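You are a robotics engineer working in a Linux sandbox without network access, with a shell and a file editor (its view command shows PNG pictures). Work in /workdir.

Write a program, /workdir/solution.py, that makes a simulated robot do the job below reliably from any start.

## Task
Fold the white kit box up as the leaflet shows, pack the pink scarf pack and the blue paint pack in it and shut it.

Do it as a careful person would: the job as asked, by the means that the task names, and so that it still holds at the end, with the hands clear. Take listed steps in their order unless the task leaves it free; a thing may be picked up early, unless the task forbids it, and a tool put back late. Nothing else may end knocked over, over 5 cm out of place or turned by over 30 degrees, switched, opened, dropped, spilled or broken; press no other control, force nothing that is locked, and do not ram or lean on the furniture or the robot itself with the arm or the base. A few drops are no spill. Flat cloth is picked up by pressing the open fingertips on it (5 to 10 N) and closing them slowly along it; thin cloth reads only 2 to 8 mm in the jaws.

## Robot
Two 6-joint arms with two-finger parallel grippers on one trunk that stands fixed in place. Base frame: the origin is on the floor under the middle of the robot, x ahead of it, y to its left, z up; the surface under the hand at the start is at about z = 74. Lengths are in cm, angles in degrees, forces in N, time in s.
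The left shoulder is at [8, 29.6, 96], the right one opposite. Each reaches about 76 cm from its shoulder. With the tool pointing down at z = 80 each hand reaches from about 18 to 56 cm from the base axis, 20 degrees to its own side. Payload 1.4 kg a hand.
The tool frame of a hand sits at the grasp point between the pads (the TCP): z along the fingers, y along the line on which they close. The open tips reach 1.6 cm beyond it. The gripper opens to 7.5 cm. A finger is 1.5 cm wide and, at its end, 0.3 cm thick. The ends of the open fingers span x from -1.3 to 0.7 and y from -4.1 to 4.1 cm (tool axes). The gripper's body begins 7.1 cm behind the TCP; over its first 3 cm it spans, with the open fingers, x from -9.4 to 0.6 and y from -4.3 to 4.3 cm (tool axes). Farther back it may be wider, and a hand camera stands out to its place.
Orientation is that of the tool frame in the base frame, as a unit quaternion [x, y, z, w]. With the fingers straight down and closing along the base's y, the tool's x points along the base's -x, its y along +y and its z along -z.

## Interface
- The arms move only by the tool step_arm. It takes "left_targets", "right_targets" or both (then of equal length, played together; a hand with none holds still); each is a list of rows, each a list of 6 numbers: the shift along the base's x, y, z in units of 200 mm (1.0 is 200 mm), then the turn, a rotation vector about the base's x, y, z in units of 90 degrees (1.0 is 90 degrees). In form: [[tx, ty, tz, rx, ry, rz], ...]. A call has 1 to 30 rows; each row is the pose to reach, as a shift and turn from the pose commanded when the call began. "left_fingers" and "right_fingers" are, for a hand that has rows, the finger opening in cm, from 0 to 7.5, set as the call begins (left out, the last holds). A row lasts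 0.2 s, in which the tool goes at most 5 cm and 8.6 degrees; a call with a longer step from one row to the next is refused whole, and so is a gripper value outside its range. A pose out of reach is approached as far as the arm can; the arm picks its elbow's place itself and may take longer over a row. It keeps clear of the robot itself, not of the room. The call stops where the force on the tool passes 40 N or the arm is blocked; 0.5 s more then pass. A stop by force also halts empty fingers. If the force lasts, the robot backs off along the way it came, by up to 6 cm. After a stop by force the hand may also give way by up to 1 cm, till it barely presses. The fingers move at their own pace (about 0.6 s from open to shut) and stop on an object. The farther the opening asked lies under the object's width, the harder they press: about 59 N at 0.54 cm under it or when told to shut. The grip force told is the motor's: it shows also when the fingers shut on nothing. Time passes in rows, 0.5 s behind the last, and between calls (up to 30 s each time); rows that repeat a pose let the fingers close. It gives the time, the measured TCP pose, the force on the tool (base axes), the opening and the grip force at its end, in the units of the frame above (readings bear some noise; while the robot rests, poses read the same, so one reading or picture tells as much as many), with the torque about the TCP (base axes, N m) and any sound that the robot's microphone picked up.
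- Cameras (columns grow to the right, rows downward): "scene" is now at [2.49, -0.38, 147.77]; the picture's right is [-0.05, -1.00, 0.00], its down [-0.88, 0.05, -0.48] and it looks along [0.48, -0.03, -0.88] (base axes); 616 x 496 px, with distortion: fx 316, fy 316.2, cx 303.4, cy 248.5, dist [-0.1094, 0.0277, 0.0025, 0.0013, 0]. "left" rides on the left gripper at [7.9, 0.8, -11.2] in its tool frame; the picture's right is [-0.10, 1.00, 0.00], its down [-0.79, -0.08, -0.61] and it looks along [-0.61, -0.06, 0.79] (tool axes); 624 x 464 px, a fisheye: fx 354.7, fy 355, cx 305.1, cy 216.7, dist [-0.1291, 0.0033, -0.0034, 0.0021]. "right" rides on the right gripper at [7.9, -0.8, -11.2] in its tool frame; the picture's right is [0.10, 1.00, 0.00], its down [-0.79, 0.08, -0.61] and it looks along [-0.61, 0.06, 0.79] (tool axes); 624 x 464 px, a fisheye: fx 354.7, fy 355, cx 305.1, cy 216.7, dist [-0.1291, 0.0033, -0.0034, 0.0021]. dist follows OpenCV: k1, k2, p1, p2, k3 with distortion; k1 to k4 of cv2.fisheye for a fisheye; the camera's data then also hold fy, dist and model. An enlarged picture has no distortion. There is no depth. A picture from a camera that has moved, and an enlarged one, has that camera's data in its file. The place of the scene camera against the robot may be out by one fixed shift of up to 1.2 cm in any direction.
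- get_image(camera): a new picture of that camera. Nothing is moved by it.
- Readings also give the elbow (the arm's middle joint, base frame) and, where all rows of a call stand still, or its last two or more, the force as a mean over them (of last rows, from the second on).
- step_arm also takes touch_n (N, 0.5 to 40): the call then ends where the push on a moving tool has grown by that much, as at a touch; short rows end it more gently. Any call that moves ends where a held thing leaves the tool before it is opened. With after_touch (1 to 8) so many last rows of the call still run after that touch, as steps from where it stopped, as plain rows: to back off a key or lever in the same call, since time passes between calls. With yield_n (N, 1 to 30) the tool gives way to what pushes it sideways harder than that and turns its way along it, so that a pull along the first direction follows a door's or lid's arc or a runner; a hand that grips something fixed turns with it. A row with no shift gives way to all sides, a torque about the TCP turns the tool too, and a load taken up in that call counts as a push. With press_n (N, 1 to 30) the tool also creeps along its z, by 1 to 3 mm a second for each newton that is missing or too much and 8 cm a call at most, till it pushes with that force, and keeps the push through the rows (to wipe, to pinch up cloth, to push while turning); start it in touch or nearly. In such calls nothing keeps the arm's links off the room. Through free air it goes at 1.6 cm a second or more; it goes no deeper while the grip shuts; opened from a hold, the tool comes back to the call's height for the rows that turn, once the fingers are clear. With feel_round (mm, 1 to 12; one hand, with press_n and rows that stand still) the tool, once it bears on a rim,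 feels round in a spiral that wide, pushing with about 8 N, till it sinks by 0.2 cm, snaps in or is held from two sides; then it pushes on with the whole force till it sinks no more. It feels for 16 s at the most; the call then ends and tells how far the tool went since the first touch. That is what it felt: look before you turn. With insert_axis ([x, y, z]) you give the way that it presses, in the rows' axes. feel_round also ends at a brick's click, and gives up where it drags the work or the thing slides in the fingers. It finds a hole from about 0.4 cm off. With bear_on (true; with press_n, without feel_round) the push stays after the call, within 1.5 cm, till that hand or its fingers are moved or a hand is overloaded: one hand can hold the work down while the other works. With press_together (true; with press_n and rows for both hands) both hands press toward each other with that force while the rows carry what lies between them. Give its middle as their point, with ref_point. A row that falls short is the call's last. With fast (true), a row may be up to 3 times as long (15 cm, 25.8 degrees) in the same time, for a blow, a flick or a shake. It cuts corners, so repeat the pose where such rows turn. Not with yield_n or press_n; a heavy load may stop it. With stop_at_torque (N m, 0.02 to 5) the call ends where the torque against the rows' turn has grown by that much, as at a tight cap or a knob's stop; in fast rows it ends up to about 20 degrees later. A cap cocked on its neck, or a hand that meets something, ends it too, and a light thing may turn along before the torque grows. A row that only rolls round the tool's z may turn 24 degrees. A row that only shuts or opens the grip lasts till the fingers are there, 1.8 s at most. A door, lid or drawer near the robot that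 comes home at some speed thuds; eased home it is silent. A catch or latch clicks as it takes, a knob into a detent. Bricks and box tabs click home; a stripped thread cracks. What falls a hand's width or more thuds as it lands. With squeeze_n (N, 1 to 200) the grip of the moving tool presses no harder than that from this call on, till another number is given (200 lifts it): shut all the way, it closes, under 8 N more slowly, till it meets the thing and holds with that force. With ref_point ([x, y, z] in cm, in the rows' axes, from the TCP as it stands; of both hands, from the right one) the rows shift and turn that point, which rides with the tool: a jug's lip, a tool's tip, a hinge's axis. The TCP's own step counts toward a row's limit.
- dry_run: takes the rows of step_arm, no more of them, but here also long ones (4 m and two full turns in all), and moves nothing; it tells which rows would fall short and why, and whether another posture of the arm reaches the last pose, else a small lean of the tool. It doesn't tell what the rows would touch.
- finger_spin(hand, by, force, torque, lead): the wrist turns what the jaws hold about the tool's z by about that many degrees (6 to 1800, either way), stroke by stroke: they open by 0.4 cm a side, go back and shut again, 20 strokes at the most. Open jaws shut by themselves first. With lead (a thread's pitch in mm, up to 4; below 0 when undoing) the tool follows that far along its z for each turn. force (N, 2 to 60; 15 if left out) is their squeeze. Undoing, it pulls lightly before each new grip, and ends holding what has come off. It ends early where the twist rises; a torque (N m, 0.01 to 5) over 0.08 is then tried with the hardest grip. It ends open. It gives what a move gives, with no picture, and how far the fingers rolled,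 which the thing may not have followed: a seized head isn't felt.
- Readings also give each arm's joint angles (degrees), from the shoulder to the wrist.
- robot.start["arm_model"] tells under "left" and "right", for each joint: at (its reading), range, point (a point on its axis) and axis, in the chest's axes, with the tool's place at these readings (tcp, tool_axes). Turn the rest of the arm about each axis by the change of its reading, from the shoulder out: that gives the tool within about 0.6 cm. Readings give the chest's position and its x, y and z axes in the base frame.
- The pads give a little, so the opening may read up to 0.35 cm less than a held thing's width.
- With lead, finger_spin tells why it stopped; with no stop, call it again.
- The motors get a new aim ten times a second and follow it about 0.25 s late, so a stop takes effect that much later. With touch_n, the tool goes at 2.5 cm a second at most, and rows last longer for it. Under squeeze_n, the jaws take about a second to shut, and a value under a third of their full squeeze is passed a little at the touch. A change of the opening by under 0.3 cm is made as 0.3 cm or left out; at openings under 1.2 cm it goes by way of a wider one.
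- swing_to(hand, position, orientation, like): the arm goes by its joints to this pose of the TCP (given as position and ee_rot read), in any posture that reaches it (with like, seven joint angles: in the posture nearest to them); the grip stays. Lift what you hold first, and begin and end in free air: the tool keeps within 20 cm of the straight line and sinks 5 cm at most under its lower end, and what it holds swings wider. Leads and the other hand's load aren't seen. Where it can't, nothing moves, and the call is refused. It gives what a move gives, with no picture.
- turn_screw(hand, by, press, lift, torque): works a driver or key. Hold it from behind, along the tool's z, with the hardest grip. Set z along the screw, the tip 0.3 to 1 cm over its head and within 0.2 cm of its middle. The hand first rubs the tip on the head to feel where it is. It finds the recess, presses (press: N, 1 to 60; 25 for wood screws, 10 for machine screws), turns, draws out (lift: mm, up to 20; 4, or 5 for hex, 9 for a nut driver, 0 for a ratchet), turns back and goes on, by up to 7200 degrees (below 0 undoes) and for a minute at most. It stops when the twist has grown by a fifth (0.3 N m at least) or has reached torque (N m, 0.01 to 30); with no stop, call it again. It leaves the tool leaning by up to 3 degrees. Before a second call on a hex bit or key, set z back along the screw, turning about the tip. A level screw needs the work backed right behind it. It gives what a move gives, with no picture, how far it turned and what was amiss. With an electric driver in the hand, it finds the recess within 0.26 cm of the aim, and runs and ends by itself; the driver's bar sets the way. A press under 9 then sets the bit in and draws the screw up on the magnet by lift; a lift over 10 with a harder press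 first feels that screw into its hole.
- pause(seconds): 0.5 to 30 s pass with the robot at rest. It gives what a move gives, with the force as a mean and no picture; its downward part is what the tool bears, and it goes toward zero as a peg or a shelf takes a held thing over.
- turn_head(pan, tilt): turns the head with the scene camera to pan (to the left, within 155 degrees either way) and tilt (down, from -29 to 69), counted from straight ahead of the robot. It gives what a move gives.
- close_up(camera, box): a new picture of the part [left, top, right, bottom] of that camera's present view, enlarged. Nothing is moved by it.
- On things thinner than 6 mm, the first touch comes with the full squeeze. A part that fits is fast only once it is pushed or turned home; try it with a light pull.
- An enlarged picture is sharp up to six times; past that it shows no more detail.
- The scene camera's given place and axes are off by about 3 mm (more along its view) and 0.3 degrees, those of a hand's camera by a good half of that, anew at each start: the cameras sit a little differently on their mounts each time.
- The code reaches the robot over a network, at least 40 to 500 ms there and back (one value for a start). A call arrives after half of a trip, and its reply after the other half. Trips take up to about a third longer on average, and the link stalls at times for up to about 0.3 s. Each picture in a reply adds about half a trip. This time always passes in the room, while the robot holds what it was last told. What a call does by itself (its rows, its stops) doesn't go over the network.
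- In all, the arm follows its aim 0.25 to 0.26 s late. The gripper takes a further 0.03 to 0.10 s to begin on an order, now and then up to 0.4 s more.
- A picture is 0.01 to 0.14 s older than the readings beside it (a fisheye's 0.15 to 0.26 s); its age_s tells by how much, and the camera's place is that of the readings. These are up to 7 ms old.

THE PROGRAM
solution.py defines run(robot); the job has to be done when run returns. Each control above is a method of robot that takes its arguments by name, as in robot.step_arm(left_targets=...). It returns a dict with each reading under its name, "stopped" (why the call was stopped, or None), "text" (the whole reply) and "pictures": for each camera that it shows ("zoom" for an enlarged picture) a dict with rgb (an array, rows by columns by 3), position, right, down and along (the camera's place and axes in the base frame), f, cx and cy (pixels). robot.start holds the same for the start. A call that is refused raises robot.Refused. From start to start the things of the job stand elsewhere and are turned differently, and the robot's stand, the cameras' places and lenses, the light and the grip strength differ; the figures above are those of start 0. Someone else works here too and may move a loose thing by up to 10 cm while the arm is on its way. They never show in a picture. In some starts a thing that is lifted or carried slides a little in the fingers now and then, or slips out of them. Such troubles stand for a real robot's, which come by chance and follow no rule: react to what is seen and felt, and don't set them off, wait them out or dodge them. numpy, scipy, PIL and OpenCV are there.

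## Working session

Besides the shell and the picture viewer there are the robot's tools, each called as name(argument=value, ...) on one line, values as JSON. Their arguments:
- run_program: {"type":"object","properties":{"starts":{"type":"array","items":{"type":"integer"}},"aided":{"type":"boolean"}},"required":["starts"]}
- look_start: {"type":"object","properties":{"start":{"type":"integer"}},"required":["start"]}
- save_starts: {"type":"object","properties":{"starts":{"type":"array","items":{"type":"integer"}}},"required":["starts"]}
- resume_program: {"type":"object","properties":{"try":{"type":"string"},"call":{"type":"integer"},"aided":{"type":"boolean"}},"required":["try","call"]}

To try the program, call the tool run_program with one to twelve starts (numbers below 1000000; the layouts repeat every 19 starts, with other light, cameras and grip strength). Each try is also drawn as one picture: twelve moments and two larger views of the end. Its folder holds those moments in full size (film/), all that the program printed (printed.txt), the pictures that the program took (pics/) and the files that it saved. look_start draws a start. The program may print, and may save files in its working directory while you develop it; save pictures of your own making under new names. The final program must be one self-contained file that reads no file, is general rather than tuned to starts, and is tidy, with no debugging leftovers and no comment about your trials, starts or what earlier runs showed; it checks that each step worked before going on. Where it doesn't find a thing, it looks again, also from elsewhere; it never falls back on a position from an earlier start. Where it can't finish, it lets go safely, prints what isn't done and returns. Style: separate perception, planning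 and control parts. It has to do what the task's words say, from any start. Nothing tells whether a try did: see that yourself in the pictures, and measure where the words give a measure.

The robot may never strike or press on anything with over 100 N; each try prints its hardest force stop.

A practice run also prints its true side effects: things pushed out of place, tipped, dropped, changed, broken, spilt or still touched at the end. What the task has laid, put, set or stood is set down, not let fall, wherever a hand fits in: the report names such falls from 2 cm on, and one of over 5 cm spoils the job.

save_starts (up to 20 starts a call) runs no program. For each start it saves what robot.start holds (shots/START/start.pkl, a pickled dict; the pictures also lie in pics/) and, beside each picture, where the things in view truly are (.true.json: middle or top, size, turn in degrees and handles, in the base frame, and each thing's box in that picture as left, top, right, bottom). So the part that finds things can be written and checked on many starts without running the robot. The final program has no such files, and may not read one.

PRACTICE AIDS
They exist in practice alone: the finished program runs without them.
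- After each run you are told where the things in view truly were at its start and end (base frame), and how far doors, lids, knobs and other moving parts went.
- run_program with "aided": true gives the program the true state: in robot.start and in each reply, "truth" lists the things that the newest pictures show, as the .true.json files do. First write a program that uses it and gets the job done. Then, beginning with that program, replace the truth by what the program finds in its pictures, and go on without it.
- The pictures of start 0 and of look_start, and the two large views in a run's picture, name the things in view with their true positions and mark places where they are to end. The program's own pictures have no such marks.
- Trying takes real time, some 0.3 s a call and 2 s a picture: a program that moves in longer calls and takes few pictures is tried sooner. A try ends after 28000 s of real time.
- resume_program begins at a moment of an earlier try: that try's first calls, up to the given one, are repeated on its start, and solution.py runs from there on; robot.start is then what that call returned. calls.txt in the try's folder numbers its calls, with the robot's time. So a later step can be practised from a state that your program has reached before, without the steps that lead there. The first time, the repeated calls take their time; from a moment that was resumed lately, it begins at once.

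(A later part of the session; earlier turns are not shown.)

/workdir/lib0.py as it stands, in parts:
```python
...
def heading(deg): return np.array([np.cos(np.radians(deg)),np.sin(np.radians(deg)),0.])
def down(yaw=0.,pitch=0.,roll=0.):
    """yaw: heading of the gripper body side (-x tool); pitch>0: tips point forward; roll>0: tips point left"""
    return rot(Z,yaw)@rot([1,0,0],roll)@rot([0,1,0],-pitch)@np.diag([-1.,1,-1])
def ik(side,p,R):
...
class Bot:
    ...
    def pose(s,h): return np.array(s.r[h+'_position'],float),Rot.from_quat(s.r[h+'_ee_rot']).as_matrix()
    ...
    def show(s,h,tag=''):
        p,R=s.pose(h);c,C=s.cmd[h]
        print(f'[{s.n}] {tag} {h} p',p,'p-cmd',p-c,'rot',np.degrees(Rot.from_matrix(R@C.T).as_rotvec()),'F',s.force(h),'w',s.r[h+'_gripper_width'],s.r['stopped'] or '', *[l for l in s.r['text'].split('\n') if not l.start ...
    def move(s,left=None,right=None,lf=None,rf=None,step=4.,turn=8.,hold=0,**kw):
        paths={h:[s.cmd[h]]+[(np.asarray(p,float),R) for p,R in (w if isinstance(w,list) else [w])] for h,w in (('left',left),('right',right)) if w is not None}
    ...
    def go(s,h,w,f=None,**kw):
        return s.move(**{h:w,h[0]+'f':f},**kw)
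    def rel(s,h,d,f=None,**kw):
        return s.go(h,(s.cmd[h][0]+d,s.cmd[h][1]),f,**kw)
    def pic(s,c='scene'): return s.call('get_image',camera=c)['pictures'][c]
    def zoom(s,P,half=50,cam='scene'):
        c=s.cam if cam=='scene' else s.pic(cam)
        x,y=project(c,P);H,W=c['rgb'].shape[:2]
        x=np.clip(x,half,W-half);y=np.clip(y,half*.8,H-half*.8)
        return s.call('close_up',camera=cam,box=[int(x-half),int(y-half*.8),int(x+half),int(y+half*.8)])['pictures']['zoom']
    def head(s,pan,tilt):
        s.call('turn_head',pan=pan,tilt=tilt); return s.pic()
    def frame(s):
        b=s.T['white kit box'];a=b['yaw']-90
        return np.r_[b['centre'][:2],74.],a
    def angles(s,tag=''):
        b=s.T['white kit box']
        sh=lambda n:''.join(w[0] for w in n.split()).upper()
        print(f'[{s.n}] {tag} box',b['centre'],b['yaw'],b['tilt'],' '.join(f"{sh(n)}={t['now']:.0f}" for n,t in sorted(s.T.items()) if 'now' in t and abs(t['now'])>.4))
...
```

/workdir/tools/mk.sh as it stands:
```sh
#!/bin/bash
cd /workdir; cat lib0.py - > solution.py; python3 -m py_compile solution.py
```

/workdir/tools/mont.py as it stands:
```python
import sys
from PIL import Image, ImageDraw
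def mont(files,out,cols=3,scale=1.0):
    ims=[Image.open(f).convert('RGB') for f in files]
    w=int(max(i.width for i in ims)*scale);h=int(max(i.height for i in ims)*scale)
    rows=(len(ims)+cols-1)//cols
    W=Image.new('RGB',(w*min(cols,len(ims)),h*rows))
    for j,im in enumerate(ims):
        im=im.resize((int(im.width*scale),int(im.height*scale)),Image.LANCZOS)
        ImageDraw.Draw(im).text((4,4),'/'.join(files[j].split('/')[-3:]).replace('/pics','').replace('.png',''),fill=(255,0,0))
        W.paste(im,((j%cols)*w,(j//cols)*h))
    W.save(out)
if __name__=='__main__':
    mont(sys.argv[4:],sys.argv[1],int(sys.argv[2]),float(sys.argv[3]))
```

run_program(starts=[13], aided=true)

```text
start 13: the program ran to its end; ended at 25 s after 20 calls; force stops 0; side effects: none; picture: runs/004_start13/film.png
truly, at the start (base frame, cm): white kit box middle [43.2, -8.0, 74.1], turned 135.0 degrees; pink scarf pack middle [57.3, 15.2, 75.0], turned 109.0 degrees; white kit box inside top [43.1, -8.1, 74.3], turned 135.0 degrees; blue paint pack middle [69.4, 18.1, 74.9], turned 127.0 degrees; white kit box back wall middle [35.6, -15.6, 74.1], turned to -0.0 degrees (shut 90.0, open 0.0); white kit box right back ear middle [27.7, -7.7, 74.1], turned to 0.0 degrees (shut 90.0, open 0.0); white kit box lid middle [28.5, -22.9, 74.1], turned to 0.0 degrees (shut 90.0, open 0.0); white kit box right lid wing middle [21.0, -16.0, 74.1], turned to 0.0 degrees (shut 90.0, open 0.0); white kit box right side middle [35.2, -0.1, 74.1], turned to 0.0 degrees (shut 90.0, open 0.0); white kit box right front ear middle [42.8, 7.5, 74.1], turned to -0.0 degrees (shut 90.0, open 0.0); white kit box left back ear middle [43.7, -23.5, 74.1], turned to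 0.0 degrees (shut 90.0, open 0.0); white kit box left lid wing middle [35.5, -30.3, 74.1], turned to 0.0 degrees (shut 90.0, open 0.0); white kit box lid flap middle [21.6, -29.8, 74.1], turned to 0.0 degrees (shut 90.0, open 0.0); white kit box left side middle [51.2, -15.9, 74.1], turned to 0.0 degrees (shut 90.0, open 0.0); white kit box front wall middle [50.7, -0.4, 74.1], turned to -0.0 degrees (shut 90.0, open 0.0); white kit box wall top middle [52.8, 1.7, 74.1], turned to -0.0 degrees (shut 90.0, open 0.0)
truly, at the end (base frame, cm): white kit box middle [43.2, -8.0, 74.1], turned 135.0 degrees; pink scarf pack middle [57.3, 15.2, 75.0], turned 109.0 degrees; white kit box inside top [43.1, -8.1, 74.3], turned 135.0 degrees; blue paint pack middle [69.4, 18.1, 74.9], turned 127.0 degrees; white kit box lid flap middle [21.6, -29.8, 74.1], turned to 0.0 degrees (shut 90.0, open 0.0); white kit box left lid wing middle [35.5, -30.3, 74.1], turned to 0.0 degrees (shut 90.0, open 0.0); white kit box lid middle [28.5, -22.9, 74.1], turned to 0.0 degrees (shut 90.0, open 0.0); white kit box left back ear middle [43.7, -23.5, 74.1], turned to 0.0 degrees (shut 90.0, open 0.0); white kit box right lid wing middle [21.0, -16.0, 74.1], turned to 0.0 degrees (shut 90.0, open 0.0); desk fan plug middle [28.8, -82.6, 88.0], turned -135.0 degrees; white kit box back wall middle [35.6, -15.6, 74.1], turned to -0.0 degrees (shut 90.0, open 0.0); white kit box right side middle [35.2, -0.1, 74.1], turned to 0.0 degrees (shut 90.0, open 0.0); kit box leaflet middle [61.2, -26.5, 87.3], turned -134.0 degrees; white kit box right back ear middle [27.7, -7.7, 74.1], turned to 0.0 degrees (shut 90.0, open 0.0); white kit box right front ear middle [42.8, 7.5, 74.1], turned to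 -0.0 degrees (shut 90.0, open 0.0); white kit box front wall middle [50.7, -0.4, 74.1], turned to -0.0 degrees (shut 90.0, open 0.0)
truly, parts that move: white kit box back wall turns from 90 (shut) to 0 (open) degrees: -0 at the start, -0 to -0 on the way, -0 at the end; white kit box right back ear turns from 90 (shut) to 0 (open) degrees: 0 at the start, 0 to 0 on the way, 0 at the end; white kit box lid turns from 90 (shut) to 0 (open) degrees: 0 at the start, 0 to 0 on the way, 0 at the end; white kit box right lid wing turns from 90 (shut) to 0 (open) degrees: 0 at the start, 0 to 0 on the way, 0 at the end; white kit box right side turns from 90 (shut) to 0 (open) degrees: 0 at the start, 0 to 0 on the way, 0 at the end; white kit box right front ear turns from 90 (shut) to 0 (open) degrees: -0 at the start, -0 to -0 on the way, -0 at the end; white kit box left back ear turns from 90 (shut) to 0 (open) degrees: 0 at the start, 0 to 0 on the way, 0 at the end; white kit box left lid wing turns from 90 (shut) to 0 (open) degrees: 0 at the start, 0 to 0 on the way, 0 at the end
[4]  left p [ 34.04   8.07 104.96] p-cmd [ 0.04  0.07 -0.04] rot [0.09 0.32 0.42] F [ 3.6 -2.2  1.8] w 7.5 
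[5]  left p [ 32.93  -0.03 115.22] p-cmd [-0.07 -0.03  0.22] rot [ 0.11 -0.34  0.23] F [ 0.2 -0.2  0.7] w 7.5 
[26.6, -9.9, 0.0, 119.0, -18.9, 26.8, -0.6] [ 26.55  -9.86 118.92 -18.8   26.78  -0.57]
[8]  left p [ 32.89  -0.07 114.97] p-cmd [-0.11 -0.07 -0.03] rot [-0.    0.   -0.23] F [ 0.4 -0.3 -1.3] w 0.0 
[26.5, -9.5, 0.0, 119.2, -19.5, 26.3, -0.2] [ 26.5   -9.52 119.36 -19.84  26.27  -0.  ]
[11]  left p [ 33.03   0.08 115.17] p-cmd [0.03 0.08 0.17] rot [-0.16  0.08 -0.24] F [0.2 0.3 0.7] w 0.0 
[30.3, -16.6, 0.0, 134.6, -28.2, 30.0, -89.7] [ 30.31 -16.64 134.65 -28.34  30.07 -89.64]
[14]  left p [ 33.06   0.1  114.96] p-cmd [ 0.06  0.1  -0.04] rot [-0.   -0.    0.16] F [-0.4  0.7  0.2] w 7.46 
[30.5, -16.7, 0.0, 135.0, -28.4, 30.6, -90.0] [ 30.43 -16.73 135.01 -28.28  30.59 -90.  ]
[17]  left p [ 33.03  -0.04 115.17] p-cmd [ 0.03 -0.04  0.17] rot [-0.08 -0.32 -0.  ] F [-0.4 -0.4  0.3] w 0.0 
[23.1, 1.3, 0.0, 119.2, -30.6, 23.2, 89.8] [ 23.11   1.31 119.15 -30.67  23.11  89.87]
```

```bash
cd /workdir; P=runs/004_start13/pics; python3 tools/mont.py /tmp/a.png 4 0.8 $P/0*_zoom.png $P/020_left.png
```

```text
Traceback (most recent call last):
  File "/workdir/tools/mont.py", line 14, in <module>
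    mont(sys.argv[4:],sys.argv[1],int(sys.argv[2]),float(sys.argv[3]))
    ~~~~^^^^^^^^^^^^^^^^^^^^^^^^^^^^^^^^^^^^^^^^^^^^^^^^^^^^^^^^^^^^^^
  File "/workdir/tools/mont.py", line 4, in mont
    ims=[Image.open(f).convert('RGB') for f in files]
         ~~~~~~~~~~^^^
FileNotFoundError: [Errno 2] No such file or directory: 'runs/004_start13/pics/020_left.png'
```

View /tmp/a.png

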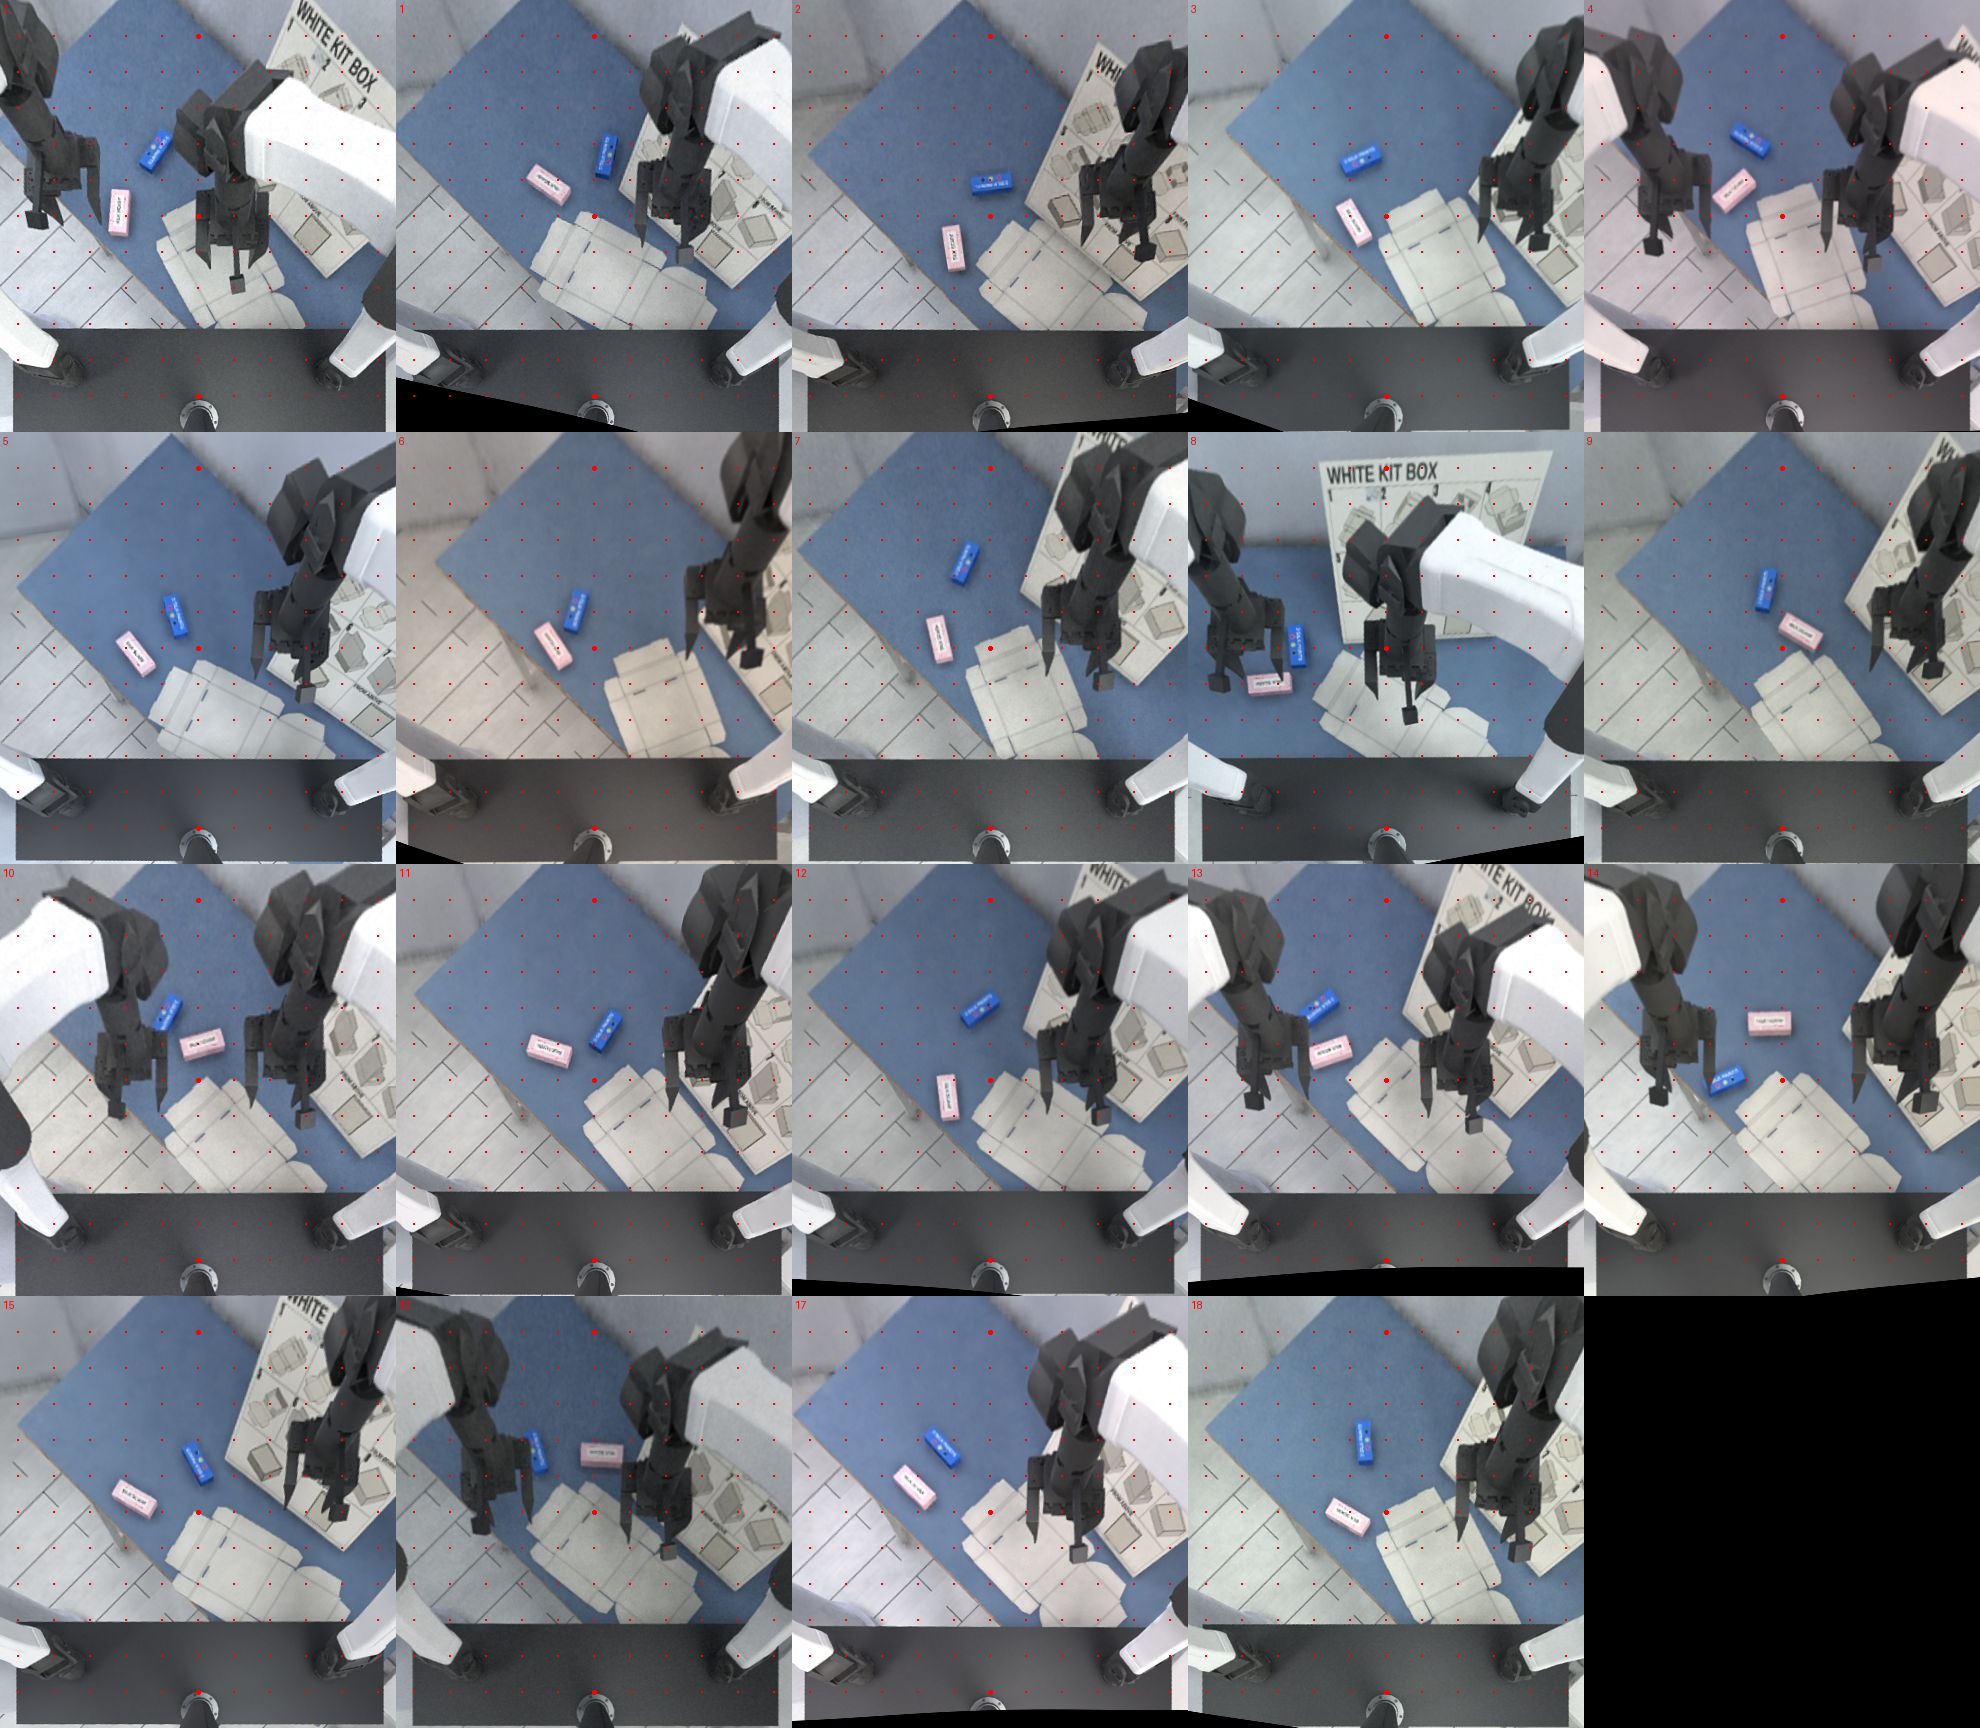

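```bash
cd /workdir; rm /tmp/a.png; P=runs/004_start13/pics; ls $P | grep png | tr '\n' ' '; python3 tools/mont.py /tmp/a.png 4 0.75 $P/0*_zoom.png $P/0[12]*_left.png
```

```text
000_left.png 000_right.png 000_scene.png 003_scene.png 007_zoom.png 008_zoom.png 010_zoom.png 011_zoom.png 014_zoom.png 015_zoom.png 017_zoom.png 018_zoom.png 021_zoom.png 022_zoom.png 023_left.png 
```

View /tmp/a.png

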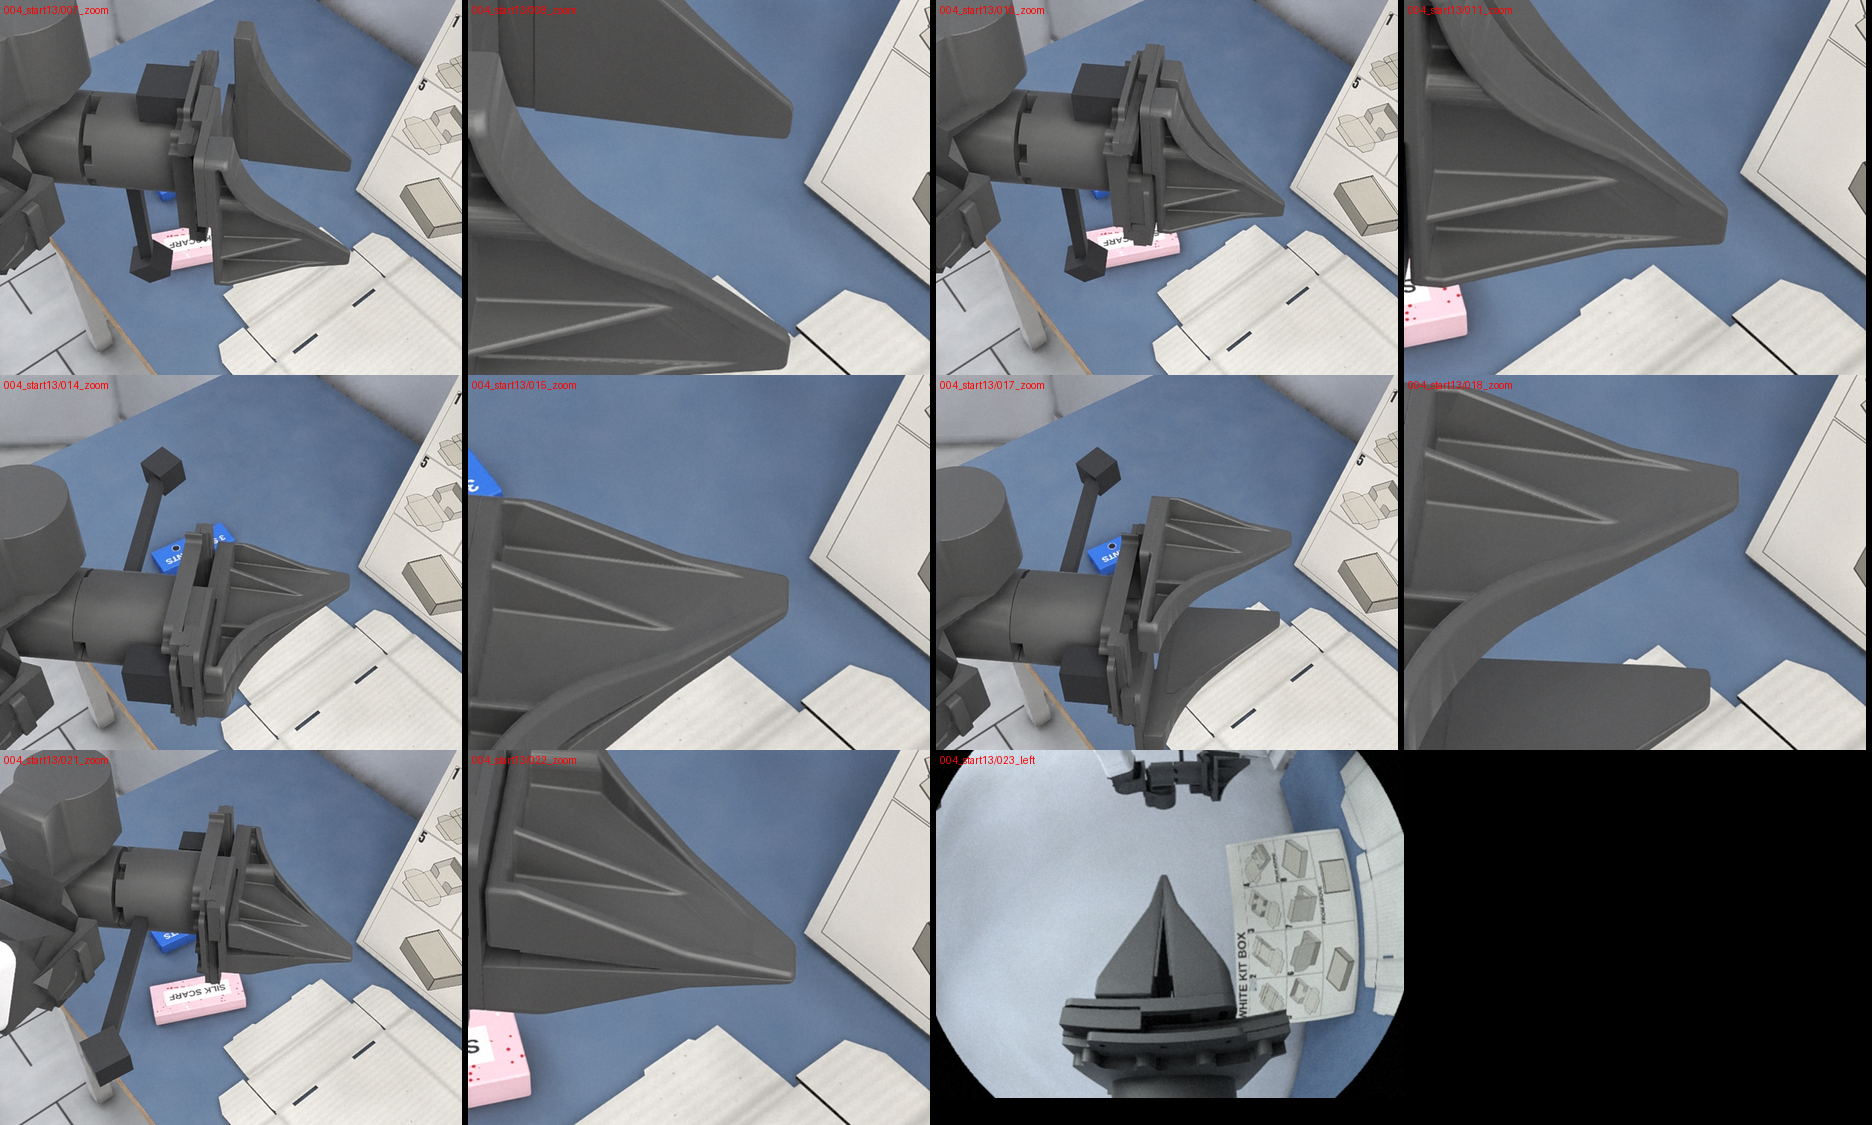

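```bash
cd /workdir; tools/mk.sh <<'E'
def exp(b):
    c,a=b.frame();u=heading(a);v=heading(a+90)
    B=lambda x,y,z:c+x*u+y*v+z*Z
    b.head(-8,62)
    R=down(a-20,10)
    b.move(right=(B(-2,-3,5),R),rf=0);b.show('right')
    b.go('right',(B(-2,-3,0.5),R),step=.5,touch_n=4);b.show('right','touch')
    b.go('right',b.cmd['right'],hold=6,press_n=12,bear_on=True);b.show('right','press')
    for tilt in [35]:
        L=down(a,0,-tilt)
        tip=L@[0,3.75,1.6]
        print('ik',ik('left',B(0,15,3)-tip,L))
        b.move(left=(B(0,15.5,8)-tip,L),lf=7.5);b.show('left')
        b.move(left=(B(0,15.5,2)-tip,L));b.show('left')
        b.go('left',(B(0,15.5,-2)-tip,L),step=.5,touch_n=3);b.show('left','touch')
        print('tip',b.pose('left')[0]+b.pose('left')[1]@[0,3.75,1.6])
        b.zoom(B(0,14,1),45)
        b.rel('left',-.2*Z,hold=2);b.show('left')
        for i in range(7):
            b.rel('left',-.6*v,step=.3);b.show('left');b.angles()
            if i%2: b.zoom(B(0,14,1),45);b.angles()
        b.pic('left');b.pic()
E
```

```text
(no output)
```

run_program(starts=[13], aided=true)

```text
start 13: the program ran to its end; ended at 20 s after 22 calls; force stops 0; side effects: kit box is still touched; picture: runs/005_start13/film.png
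truly, at the start (base frame, cm): white kit box middle [43.2, -8.0, 74.1], turned 135.0 degrees; pink scarf pack middle [57.3, 15.2, 75.0], turned 109.0 degrees; white kit box inside top [43.1, -8.1, 74.3], turned 135.0 degrees; blue paint pack middle [69.4, 18.1, 74.9], turned 127.0 degrees; white kit box back wall middle [35.6, -15.6, 74.1], turned to -0.0 degrees (shut 90.0, open 0.0); white kit box right back ear middle [27.7, -7.7, 74.1], turned to 0.0 degrees (shut 90.0, open 0.0); white kit box lid middle [28.5, -22.9, 74.1], turned to 0.0 degrees (shut 90.0, open 0.0); white kit box right lid wing middle [21.0, -16.0, 74.1], turned to 0.0 degrees (shut 90.0, open 0.0); white kit box right side middle [35.2, -0.1, 74.1], turned to 0.0 degrees (shut 90.0, open 0.0); white kit box right front ear middle [42.8, 7.5, 74.1], turned to -0.0 degrees (shut 90.0, open 0.0); white kit box left back ear middle [43.7, -23.5, 74.1], turned to 0.0 degrees (shut 90.0, open 0.0); white kit box left lid wing middle [35.5, -30.3, 74.1], turned to 0.0 degrees (shut 90.0, open 0.0); white kit box lid flap middle [21.6, -29.8, 74.1], turned to 0.0 degrees (shut 90.0, open 0.0); white kit box left side middle [51.2, -15.9, 74.1], turned to 0.0 degrees (shut 90.0, open 0.0); white kit box front wall middle [50.7, -0.4, 74.1], turned to -0.0 degrees (shut 90.0, open 0.0); white kit box wall top middle [52.8, 1.7, 74.1], turned to -0.0 degrees (shut 90.0, open 0.0)
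truly, at the end (base frame, cm): white kit box middle [43.2, -8.0, 74.1], turned 135.0 degrees; pink scarf pack middle [57.3, 15.2, 75.0], turned 109.0 degrees; white kit box inside top [43.1, -8.1, 74.3], turned 135.0 degrees; blue paint pack middle [69.4, 18.1, 74.9], turned 127.0 degrees; white kit box right side middle [35.2, -0.1, 74.1], turned to 0.0 degrees (shut 90.0, open 0.0); white kit box left side middle [51.2, -15.9, 74.1], turned to 0.0 degrees (shut 90.0, open 0.0); white kit box back wall middle [35.7, -15.6, 74.1], turned to 0.0 degrees (shut 90.0, open 0.0); white kit box right front ear middle [42.8, 7.5, 74.2], turned to -0.0 degrees (shut 90.0, open 0.0); white kit box left back ear middle [43.7, -23.4, 74.1], turned to 0.0 degrees (shut 90.0, open 0.0); white kit box right back ear middle [27.7, -7.7, 74.1], turned to 0.0 degrees (shut 90.0, open 0.0); white kit box front wall middle [50.7, -0.3, 74.1], turned to -0.0 degrees (shut 90.0, open 0.0); white kit box left front ear middle [58.7, -8.2, 74.2], turned to -0.0 degrees (shut 90.0, open 0.0); white kit box wall top middle [52.8, 1.7, 74.2], turned to -0.0 degrees (shut 90.0, open 0.0); white kit box inner wall middle [54.8, 3.7, 74.2], turned to -0.0 degrees (shut 90.0, open 0.0); white kit box lid middle [28.5, -22.9, 74.2], turned to -0.0 degrees (shut 90.0, open 0.0); white kit box left lid wing middle [35.5, -30.2, 74.1], turned to 0.0 degrees (shut 90.0, open 0.0)
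truly, parts that move: white kit box back wall turns from 90 (shut) to 0 (open) degrees: -0 at the start, -0 to -0 on the way, 0 at the end; white kit box right back ear turns from 90 (shut) to 0 (open) degrees: 0 at the start, 0 to 0 on the way, 0 at the end; white kit box lid turns from 90 (shut) to 0 (open) degrees: 0 at the start, 0 to 0 on the way, -0 at the end; white kit box right lid wing turns from 90 (shut) to 0 (open) degrees: 0 at the start, 0 to 0 on the way, 0 at the end; white kit box right side turns from 90 (shut) to 0 (open) degrees: 0 at the start, 0 to 0 on the way, 0 at the end; white kit box right front ear turns from 90 (shut) to 0 (open) degrees: -0 at the start, -0 to -0 on the way, -0 at the end; white kit box left back ear turns from 90 (shut) to 0 (open) degrees: 0 at the start, 0 to 0 on the way, 0 at the end; white kit box left lid wing turns from 90 (shut) to 0 (open) degrees: 0 at the start, 0 to 0 on the way, 0 at the end
s line, as far along as the tool got
[5] press right p [ 44.15 -11.43  75.96] p-cmd [0. 0. 0.] rot [0. 0. 0.] F [-5.4 -2.3  7.5] w 0.0 
ik [ 37.9   21.93 135.52 -12.24  85.94  84.18]
[6]  left p [33.77  1.42 85.62] p-cmd [ 0.01 -0.02  0.16] rot [-0.36 -0.14  0.01] F [0.3 0.6 1.6] w 7.5 
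[7]  left p [33.84  1.38 79.7 ] p-cmd [ 0.08 -0.06  0.24] rot [-0.37 -0.11  0.11] F [-0.5  0.6  2.4] w 7.5 
[8] STOP left p [33.75  1.48 79.44] p-cmd [-0.01  0.04  3.98] rot [-0.22  0.19  0.03] F [ 0.1 -1.  -0.2] w 7.5 stopped in row 2 (left hand): the force on the tool changed by as much as was asked; the commanded pose now lies on the row's line, as far along as the tool got stopped in row 2 (left hand): the force on the tool changed by as much as was asked; the commanded pose now lies on the row's line, as far along as the tool got
[8] touch left p [33.75  1.48 79.44] p-cmd [0. 0. 0.] rot [0. 0. 0.] F [ 0.1 -1.  -0.2] w 7.5 stopped in row 2 (left hand): the force on the tool changed by as much as was asked; the commanded pose now lies on the row's line, as far along as the tool got stopped in row 2 (left hand): the force on the tool changed by as much as was asked; the commanded pose now lies on the row's line, as far along as the tool got
tip [32.21  2.99 75.98]
[10]  left p [33.8   1.41 79.46] p-cmd [ 0.05 -0.07  0.22] rot [-0.09 -0.16  0.06] F [0.3 0.9 1. ] w 7.5 
[11]  left p [34.18  1.01 79.41] p-cmd [ 0.01 -0.05  0.17] rot [-0.18 -0.23 -0.05] F [-2.7  3.   1.5] w 7.5 
[11]  box [43.2, -8.0, 74.1] 135.0 0 
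[12]  left p [34.62  0.69 79.42] p-cmd [0.02 0.06 0.18] rot [-0.18 -0.23 -0.05] F [-1.2  1.5  0.3] w 7.5 
[12]  box [43.2, -8.0, 74.1] 135.0 0 
[13]  box [43.2, -8.0, 74.1] 135.0 0 
[14]  left p [35.03  0.24 79.5 ] p-cmd [0.01 0.03 0.26] rot [-0.23 -0.4  -0.13] F [-0.8  2.2 -0.1] w 7.5 
[14]  box [43.2, -8.0, 74.1] 135.0 0 
[15]  left p [35.47 -0.19 79.45] p-cmd [0.02 0.03 0.21] rot [-0.18 -0.23 -0.05] F [-2.5  3.6  1.1] w 7.5 
[15]  box [43.2, -8.0, 74.1] 135.0 0 
[16]  box [43.2, -8.0, 74.1] 135.0 0 
[17]  left p [35.92 -0.57 79.45] p-cmd [0.05 0.07 0.21] rot [-0.23 -0.4  -0.13] F [-1.1  1.9  0.5] w 7.5 
[17]  box [43.2, -8.0, 74.1] 135.0 0 
[18]  left p [36.36 -1.06 79.43] p-cmd [0.06 0.01 0.19] rot [-0.23 -0.4  -0.13] F [-1.3  2.   1.2] w 7.5 
[18]  box [43.2, -8.0, 74.1] 135.0 0 
[19]  box [43.2, -8.0, 74.1] 135.0 0 
[20]  left p [36.73 -1.43 79.53] p-cmd [0.01 0.06 0.29] rot [-0.23 -0.4  -0.13] F [-1.3  1.9  1. ] w 7.5 
[20]  box [43.2, -8.0, 74.1] 135.0 0
```

```bash
cd /workdir; head -c 1500 runs/005_start13/printed.txt; P=runs/005_start13/pics; python3 tools/mont.py /tmp/a.png 3 0.8 $(ls $P/0*.png | tail -6)
```

```text
[3]  right p [ 43.76 -11.61  79.16] p-cmd [-0.15 -0.07  0.16] rot [ 0.04 -0.09 -0.08] F [-6.7 -2.2  1.1] w 0.0 
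[4] STOP right p [ 43.89 -11.43  77.86] p-cmd [-0.02  0.11  3.36] rot [ 0.08 -0.33  0.05] F [ 5.   2.2 -1.9] w 0.0 stopped in row 5 (right hand): the force on the tool changed by as much as was asked; the commanded pose now lies on the row's line, as far along as the tool got stopped in row 5 (right hand): the force on the tool changed by as much as was asked; the commanded pose now lies on the row's line, as far along as the tool got
[4] touch right p [ 43.89 -11.43  77.86] p-cmd [0. 0. 0.] rot [0. 0. 0.] F [ 5.   2.2 -1.9] w 0.0 stopped in row 5 (right hand): the force on the tool changed by as much as was asked; the commanded pose now lies on the row's line, as far along as the tool got stopped in row 5 (right hand): the force on the tool changed by as much as was asked; the commanded pose now lies on the row's line, as far along as the tool got
[5] press right p [ 44.15 -11.43  75.96] p-cmd [0. 0. 0.] rot [0. 0. 0.] F [-5.4 -2.3  7.5] w 0.0 
ik [ 37.9   21.93 135.52 -12.24  85.94  84.18]
[6]  left p [33.77  1.42 85.62] p-cmd [ 0.01 -0.02  0.16] rot [-0.36 -0.14  0.01] F [0.3 0.6 1.6] w 7.5 
[7]  left p [33.84  1.38 79.7 ] p-cmd [ 0.08 -0.06  0.24] rot [-0.37 -0.11  0.11] F [-0.5  0.6  2.4] w 7.5 
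[8] STOP left p [33.75  1.48 79.44] p-cmd [-0.01  0.04  3.98] rot [-0.22  0.19  0.03] F [ 0.1 -1.  -0.2] w 7.5 stopped in row 2 (left hand): the force on the tool chang
```

View /tmp/a.png

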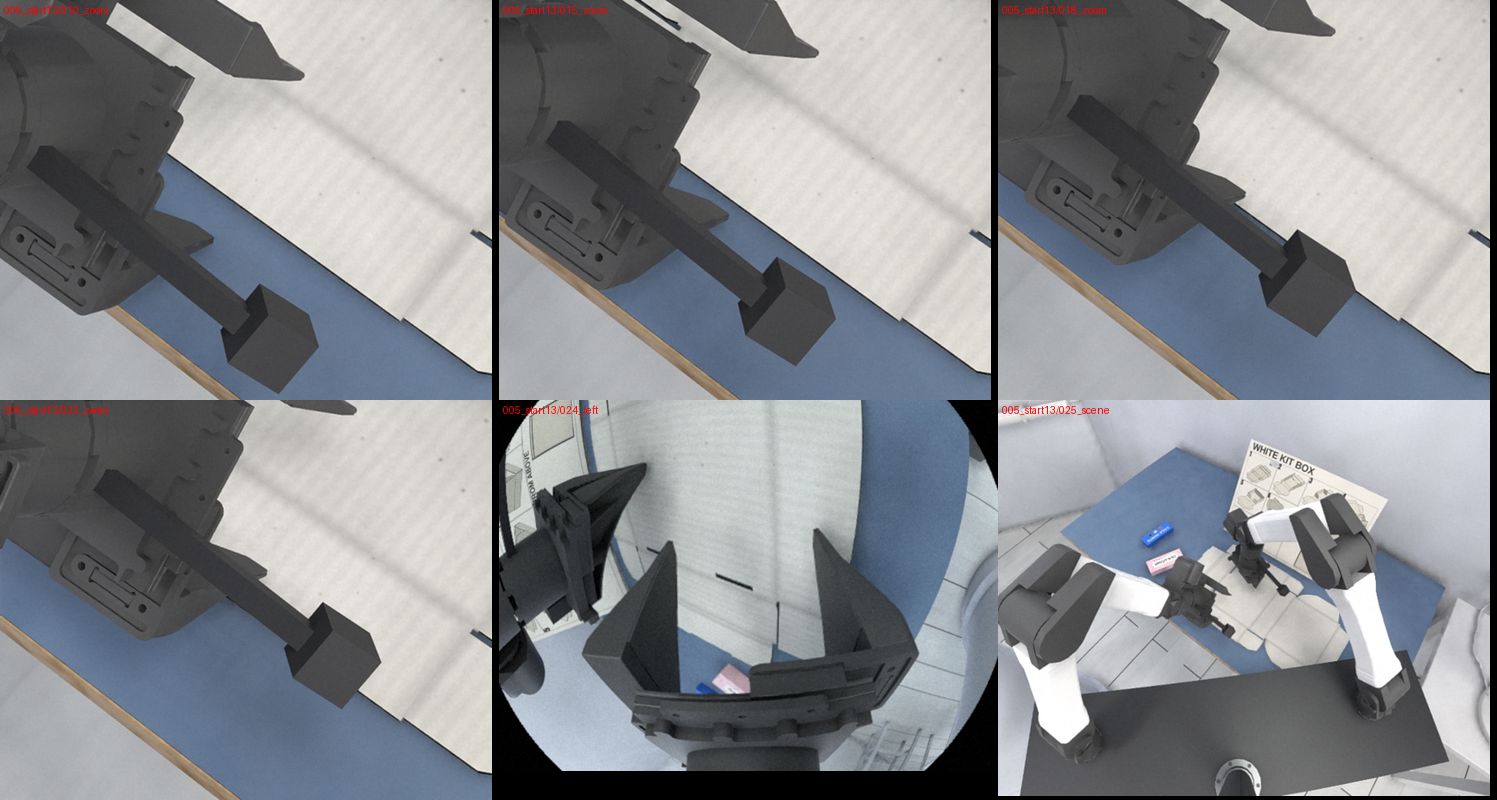

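```bash
cd /workdir; python3 - <<'E'
s=open('lib0.py').read()
s=s.replace("""s.r['stopped'] or '', *[l for l in s.r['text'].split('\\n') if not l.startswith(('left_','right_','clock','chest','head','left joints','right joints'))])""","""*[l[:110] for l in s.r['text'].split('\\n') if not l.startswith(('left_','right_','clock','chest','head','left joints','right joints'))])""")
open('lib0.py','w').write(s)
E
tools/mk.sh <<'E'
def exp(b):
    c,a=b.frame();u=heading(a);v=heading(a+90)
    B=lambda x,y,z:c+x*u+y*v+z*Z
    b.head(-8,62)
    R=down(a-20,10)
    b.move(right=(B(-2,-3,3),R),rf=0);b.show('right')
    for i in range(8):
        b.rel('right',-.35*Z);b.show('right')
    for tilt in [35]:
        L=down(a,0,-tilt)
        tip=L@[0,3.75,1.6]
        b.move(left=(B(0,15.5,8)-tip,L),lf=7.5)
        b.move(left=(B(0,15.5,1)-tip,L));b.show('left')
        for i in range(8):
            b.rel('left',-.3*Z);b.show('left',str((b.pose('left')[0]+b.pose('left')[1]@[0,3.75,1.6])[2].round(2)))
        b.zoom(B(0,14,1),45)
        b.rel('left',.5*Z,hold=2);b.show('left')
        for i in range(6):
            b.rel('left',-.6*v,step=.3);b.show('left')
            if i%2: b.zoom(B(0,14,1),45);b.angles()
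        b.pic('left');b.pic()
E
```

```text
(no output)
```

run_program(starts=[13], aided=true)

```text
start 13: the program ran to its end; ended at 27 s after 34 calls; force stops 0; side effects: kit box is still touched; picture: runs/006_start13/film.png
truly, at the start (base frame, cm): white kit box middle [43.2, -8.0, 74.1], turned 135.0 degrees; pink scarf pack middle [57.3, 15.2, 75.0], turned 109.0 degrees; white kit box inside top [43.1, -8.1, 74.3], turned 135.0 degrees; blue paint pack middle [69.4, 18.1, 74.9], turned 127.0 degrees; white kit box back wall middle [35.6, -15.6, 74.1], turned to -0.0 degrees (shut 90.0, open 0.0); white kit box right back ear middle [27.7, -7.7, 74.1], turned to 0.0 degrees (shut 90.0, open 0.0); white kit box lid middle [28.5, -22.9, 74.1], turned to 0.0 degrees (shut 90.0, open 0.0); white kit box right lid wing middle [21.0, -16.0, 74.1], turned to 0.0 degrees (shut 90.0, open 0.0); white kit box right side middle [35.2, -0.1, 74.1], turned to 0.0 degrees (shut 90.0, open 0.0); white kit box right front ear middle [42.8, 7.5, 74.1], turned to -0.0 degrees (shut 90.0, open 0.0); white kit box left back ear middle [43.7, -23.5, 74.1], turned to 0.0 degrees (shut 90.0, open 0.0); white kit box left lid wing middle [35.5, -30.3, 74.1], turned to 0.0 degrees (shut 90.0, open 0.0); white kit box lid flap middle [21.6, -29.8, 74.1], turned to 0.0 degrees (shut 90.0, open 0.0); white kit box left side middle [51.2, -15.9, 74.1], turned to 0.0 degrees (shut 90.0, open 0.0); white kit box front wall middle [50.7, -0.4, 74.1], turned to -0.0 degrees (shut 90.0, open 0.0); white kit box wall top middle [52.8, 1.7, 74.1], turned to -0.0 degrees (shut 90.0, open 0.0)
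truly, at the end (base frame, cm): white kit box middle [43.2, -8.0, 74.1], turned 135.0 degrees; pink scarf pack middle [57.3, 15.2, 75.0], turned 109.0 degrees; white kit box inside top [43.1, -8.1, 74.3], turned 135.0 degrees; blue paint pack middle [69.4, 18.1, 74.9], turned 127.0 degrees; white kit box right side middle [35.2, -0.1, 74.1], turned to 0.0 degrees (shut 90.0, open 0.0); white kit box left side middle [51.2, -15.9, 74.1], turned to 0.0 degrees (shut 90.0, open 0.0); white kit box back wall middle [35.7, -15.6, 74.1], turned to 0.0 degrees (shut 90.0, open 0.0); white kit box right front ear middle [42.8, 7.5, 74.2], turned to -0.0 degrees (shut 90.0, open 0.0); white kit box left back ear middle [43.7, -23.5, 74.1], turned to 0.0 degrees (shut 90.0, open 0.0); white kit box right back ear middle [27.7, -7.7, 74.1], turned to 0.0 degrees (shut 90.0, open 0.0); white kit box front wall middle [50.7, -0.4, 74.1], turned to -0.0 degrees (shut 90.0, open 0.0); white kit box left front ear middle [58.7, -8.2, 74.2], turned to -0.0 degrees (shut 90.0, open 0.0); white kit box wall top middle [52.8, 1.7, 74.2], turned to -0.0 degrees (shut 90.0, open 0.0); white kit box inner wall middle [54.8, 3.7, 74.2], turned to -0.0 degrees (shut 90.0, open 0.0); white kit box lid middle [28.5, -22.9, 74.2], turned to -0.0 degrees (shut 90.0, open 0.0); white kit box left lid wing middle [35.5, -30.3, 74.1], turned to 0.0 degrees (shut 90.0, open 0.0)
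truly, parts that move: white kit box back wall turns from 90 (shut) to 0 (open) degrees: -0 at the start, -0 to -0 on the way, 0 at the end; white kit box right back ear turns from 90 (shut) to 0 (open) degrees: 0 at the start, 0 to 0 on the way, 0 at the end; white kit box lid turns from 90 (shut) to 0 (open) degrees: 0 at the start, 0 to 0 on the way, -0 at the end; white kit box right lid wing turns from 90 (shut) to 0 (open) degrees: 0 at the start, 0 to 0 on the way, 0 at the end; white kit box right side turns from 90 (shut) to 0 (open) degrees: 0 at the start, 0 to 0 on the way, 0 at the end; white kit box right front ear turns from 90 (shut) to 0 (open) degrees: -0 at the start, -0 to -0 on the way, -0 at the end; white kit box left back ear turns from 90 (shut) to 0 (open) degrees: 0 at the start, 0 to 0 on the way, 0 at the end; white kit box left lid wing turns from 90 (shut) to 0 (open) degrees: 0 at the start, 0 to 0 on the way, 0 at the end
[ 43.97 -11.55  76.17] p-cmd [ 0.06 -0.01  0.22] rot [-0.07 -0.12 -0.09] F [-5.2 -2.   1.7] w 0.0
[7]  right p [ 43.99 -11.5   76.03] p-cmd [0.08 0.04 0.43] rot [-0.04 -0.23 -0.09] F [-0.9 -0.4  1.4] w 0.0
[8]  right p [ 43.99 -11.5   76.01] p-cmd [0.08 0.04 0.76] rot [-0.04 -0.23 -0.09] F [-0.3  0.1  4.2] w 0.0
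[9]  right p [ 43.99 -11.5   75.98] p-cmd [0.08 0.04 1.08] rot [-0.04 -0.23 -0.09] F [-1.8 -0.8  4.3] w 0.0
[10]  right p [ 43.99 -11.5   75.97] p-cmd [0.08 0.04 1.42] rot [-0.04 -0.23 -0.09] F [-2.  -0.4  6.4] w 0.0
[11]  right p [ 43.98 -11.48  75.93] p-cmd [0.07 0.06 1.73] rot [-0.04 -0.23 -0.09] F [-2.  -0.1  8.7] w 0.0
[13]  left p [33.95  1.47 78.67] p-cmd [0.19 0.03 0.21] rot [-0.35 -0.45 -0.15] F [-1.7  0.1  2.9] w 7.5
[14] 74.85 left p [33.83  1.49 78.32] p-cmd [0.07 0.05 0.16] rot [-0.16 -0.25 -0.19] F [0.3 0.3 0.8] w 7.5
[15] 74.58 left p [33.79  1.51 78.05] p-cmd [0.03 0.07 0.19] rot [-0.07 -0.09 -0.25] F [-0.7  1.   3.6] w 7.5
[16] 74.56 left p [33.78  1.51 78.03] p-cmd [0.02 0.07 0.47] rot [-0.2  -0.15 -0.23] F [-1.7  1.4  6.2] w 7.5
[17] 74.53 left p [33.77  1.5  78.  ] p-cmd [0.01 0.06 0.74] rot [-0.2  -0.15 -0.23] F [-2.9  3.8  9.9] w 7.49
[18] 74.5 left p [33.78  1.48 77.97] p-cmd [0.02 0.04 1.01] rot [-0.2  -0.15 -0.23] F [-4.1  5.1 13.3] w 7.49
[19] 74.47 left p [33.77  1.48 77.94] p-cmd [0.01 0.04 1.28] rot [-0.4   0.04 -0.2 ] F [-4.2  6.3 16.6] w 7.49
[20] 74.46 left p [33.78  1.5  77.93] p-cmd [0.02 0.06 1.57] rot [-0.53  0.07 -0.35] F [-6.2  7.2 19.2] w 7.49
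[21] 74.43 left p [33.78  1.5  77.9 ] p-cmd [0.02 0.06 1.84] rot [-0.76  0.25 -0.28] F [-6.9 10.1 23.5] w 7.49
[23]  left p [33.79  1.51 77.94] p-cmd [0.03 0.07 1.38] rot [-0.9   0.31 -0.33] F [-4.2  7.6 16.8] w 7.49
[24]  left p [33.84  1.48 77.91] p-cmd [-0.35  0.47  1.35] rot [-0.43  0.78 -0.31] F [-8.2 11.4 15.2] w 7.5
[25]  left p [33.91  1.43 77.81] p-cmd [-0.7   0.84  1.25] rot [ 0.13  1.99 -0.48] F [-9.3 13.1 23.2] w 7.5
[26]  box [43.2, -8.0, 74.1] 135.0 0 
[27]  left p [34.01  1.35 77.75] p-cmd [-1.03  1.19  1.19] rot [ 1.    3.02 -0.43] F [-9.7 14.7 25.1] w 7.5
[28]  left p [34.09  1.29 77.68] p-cmd [-1.37  1.55  1.12] rot [ 1.89  3.98 -0.58] F [-10.5  15.6  22.8] w 7.5
[29]  box [43.2, -8.0, 74.1] 135.0 0 
[30]  left p [34.17  1.24 77.59] p-cmd [-1.71  1.92  1.03] rot [ 2.6   5.03 -0.64] F [-9.8 16.9 29. ] w 7.5
[31]  left p [34.23  1.17 77.5 ] p-cmd [-2.08  2.28  0.94] rot [ 3.5   5.98 -0.46] F [-10.4  16.8  30.4] w 7.5
[32]  box [43.2, -8.0, 74.1] 135.0 0
```

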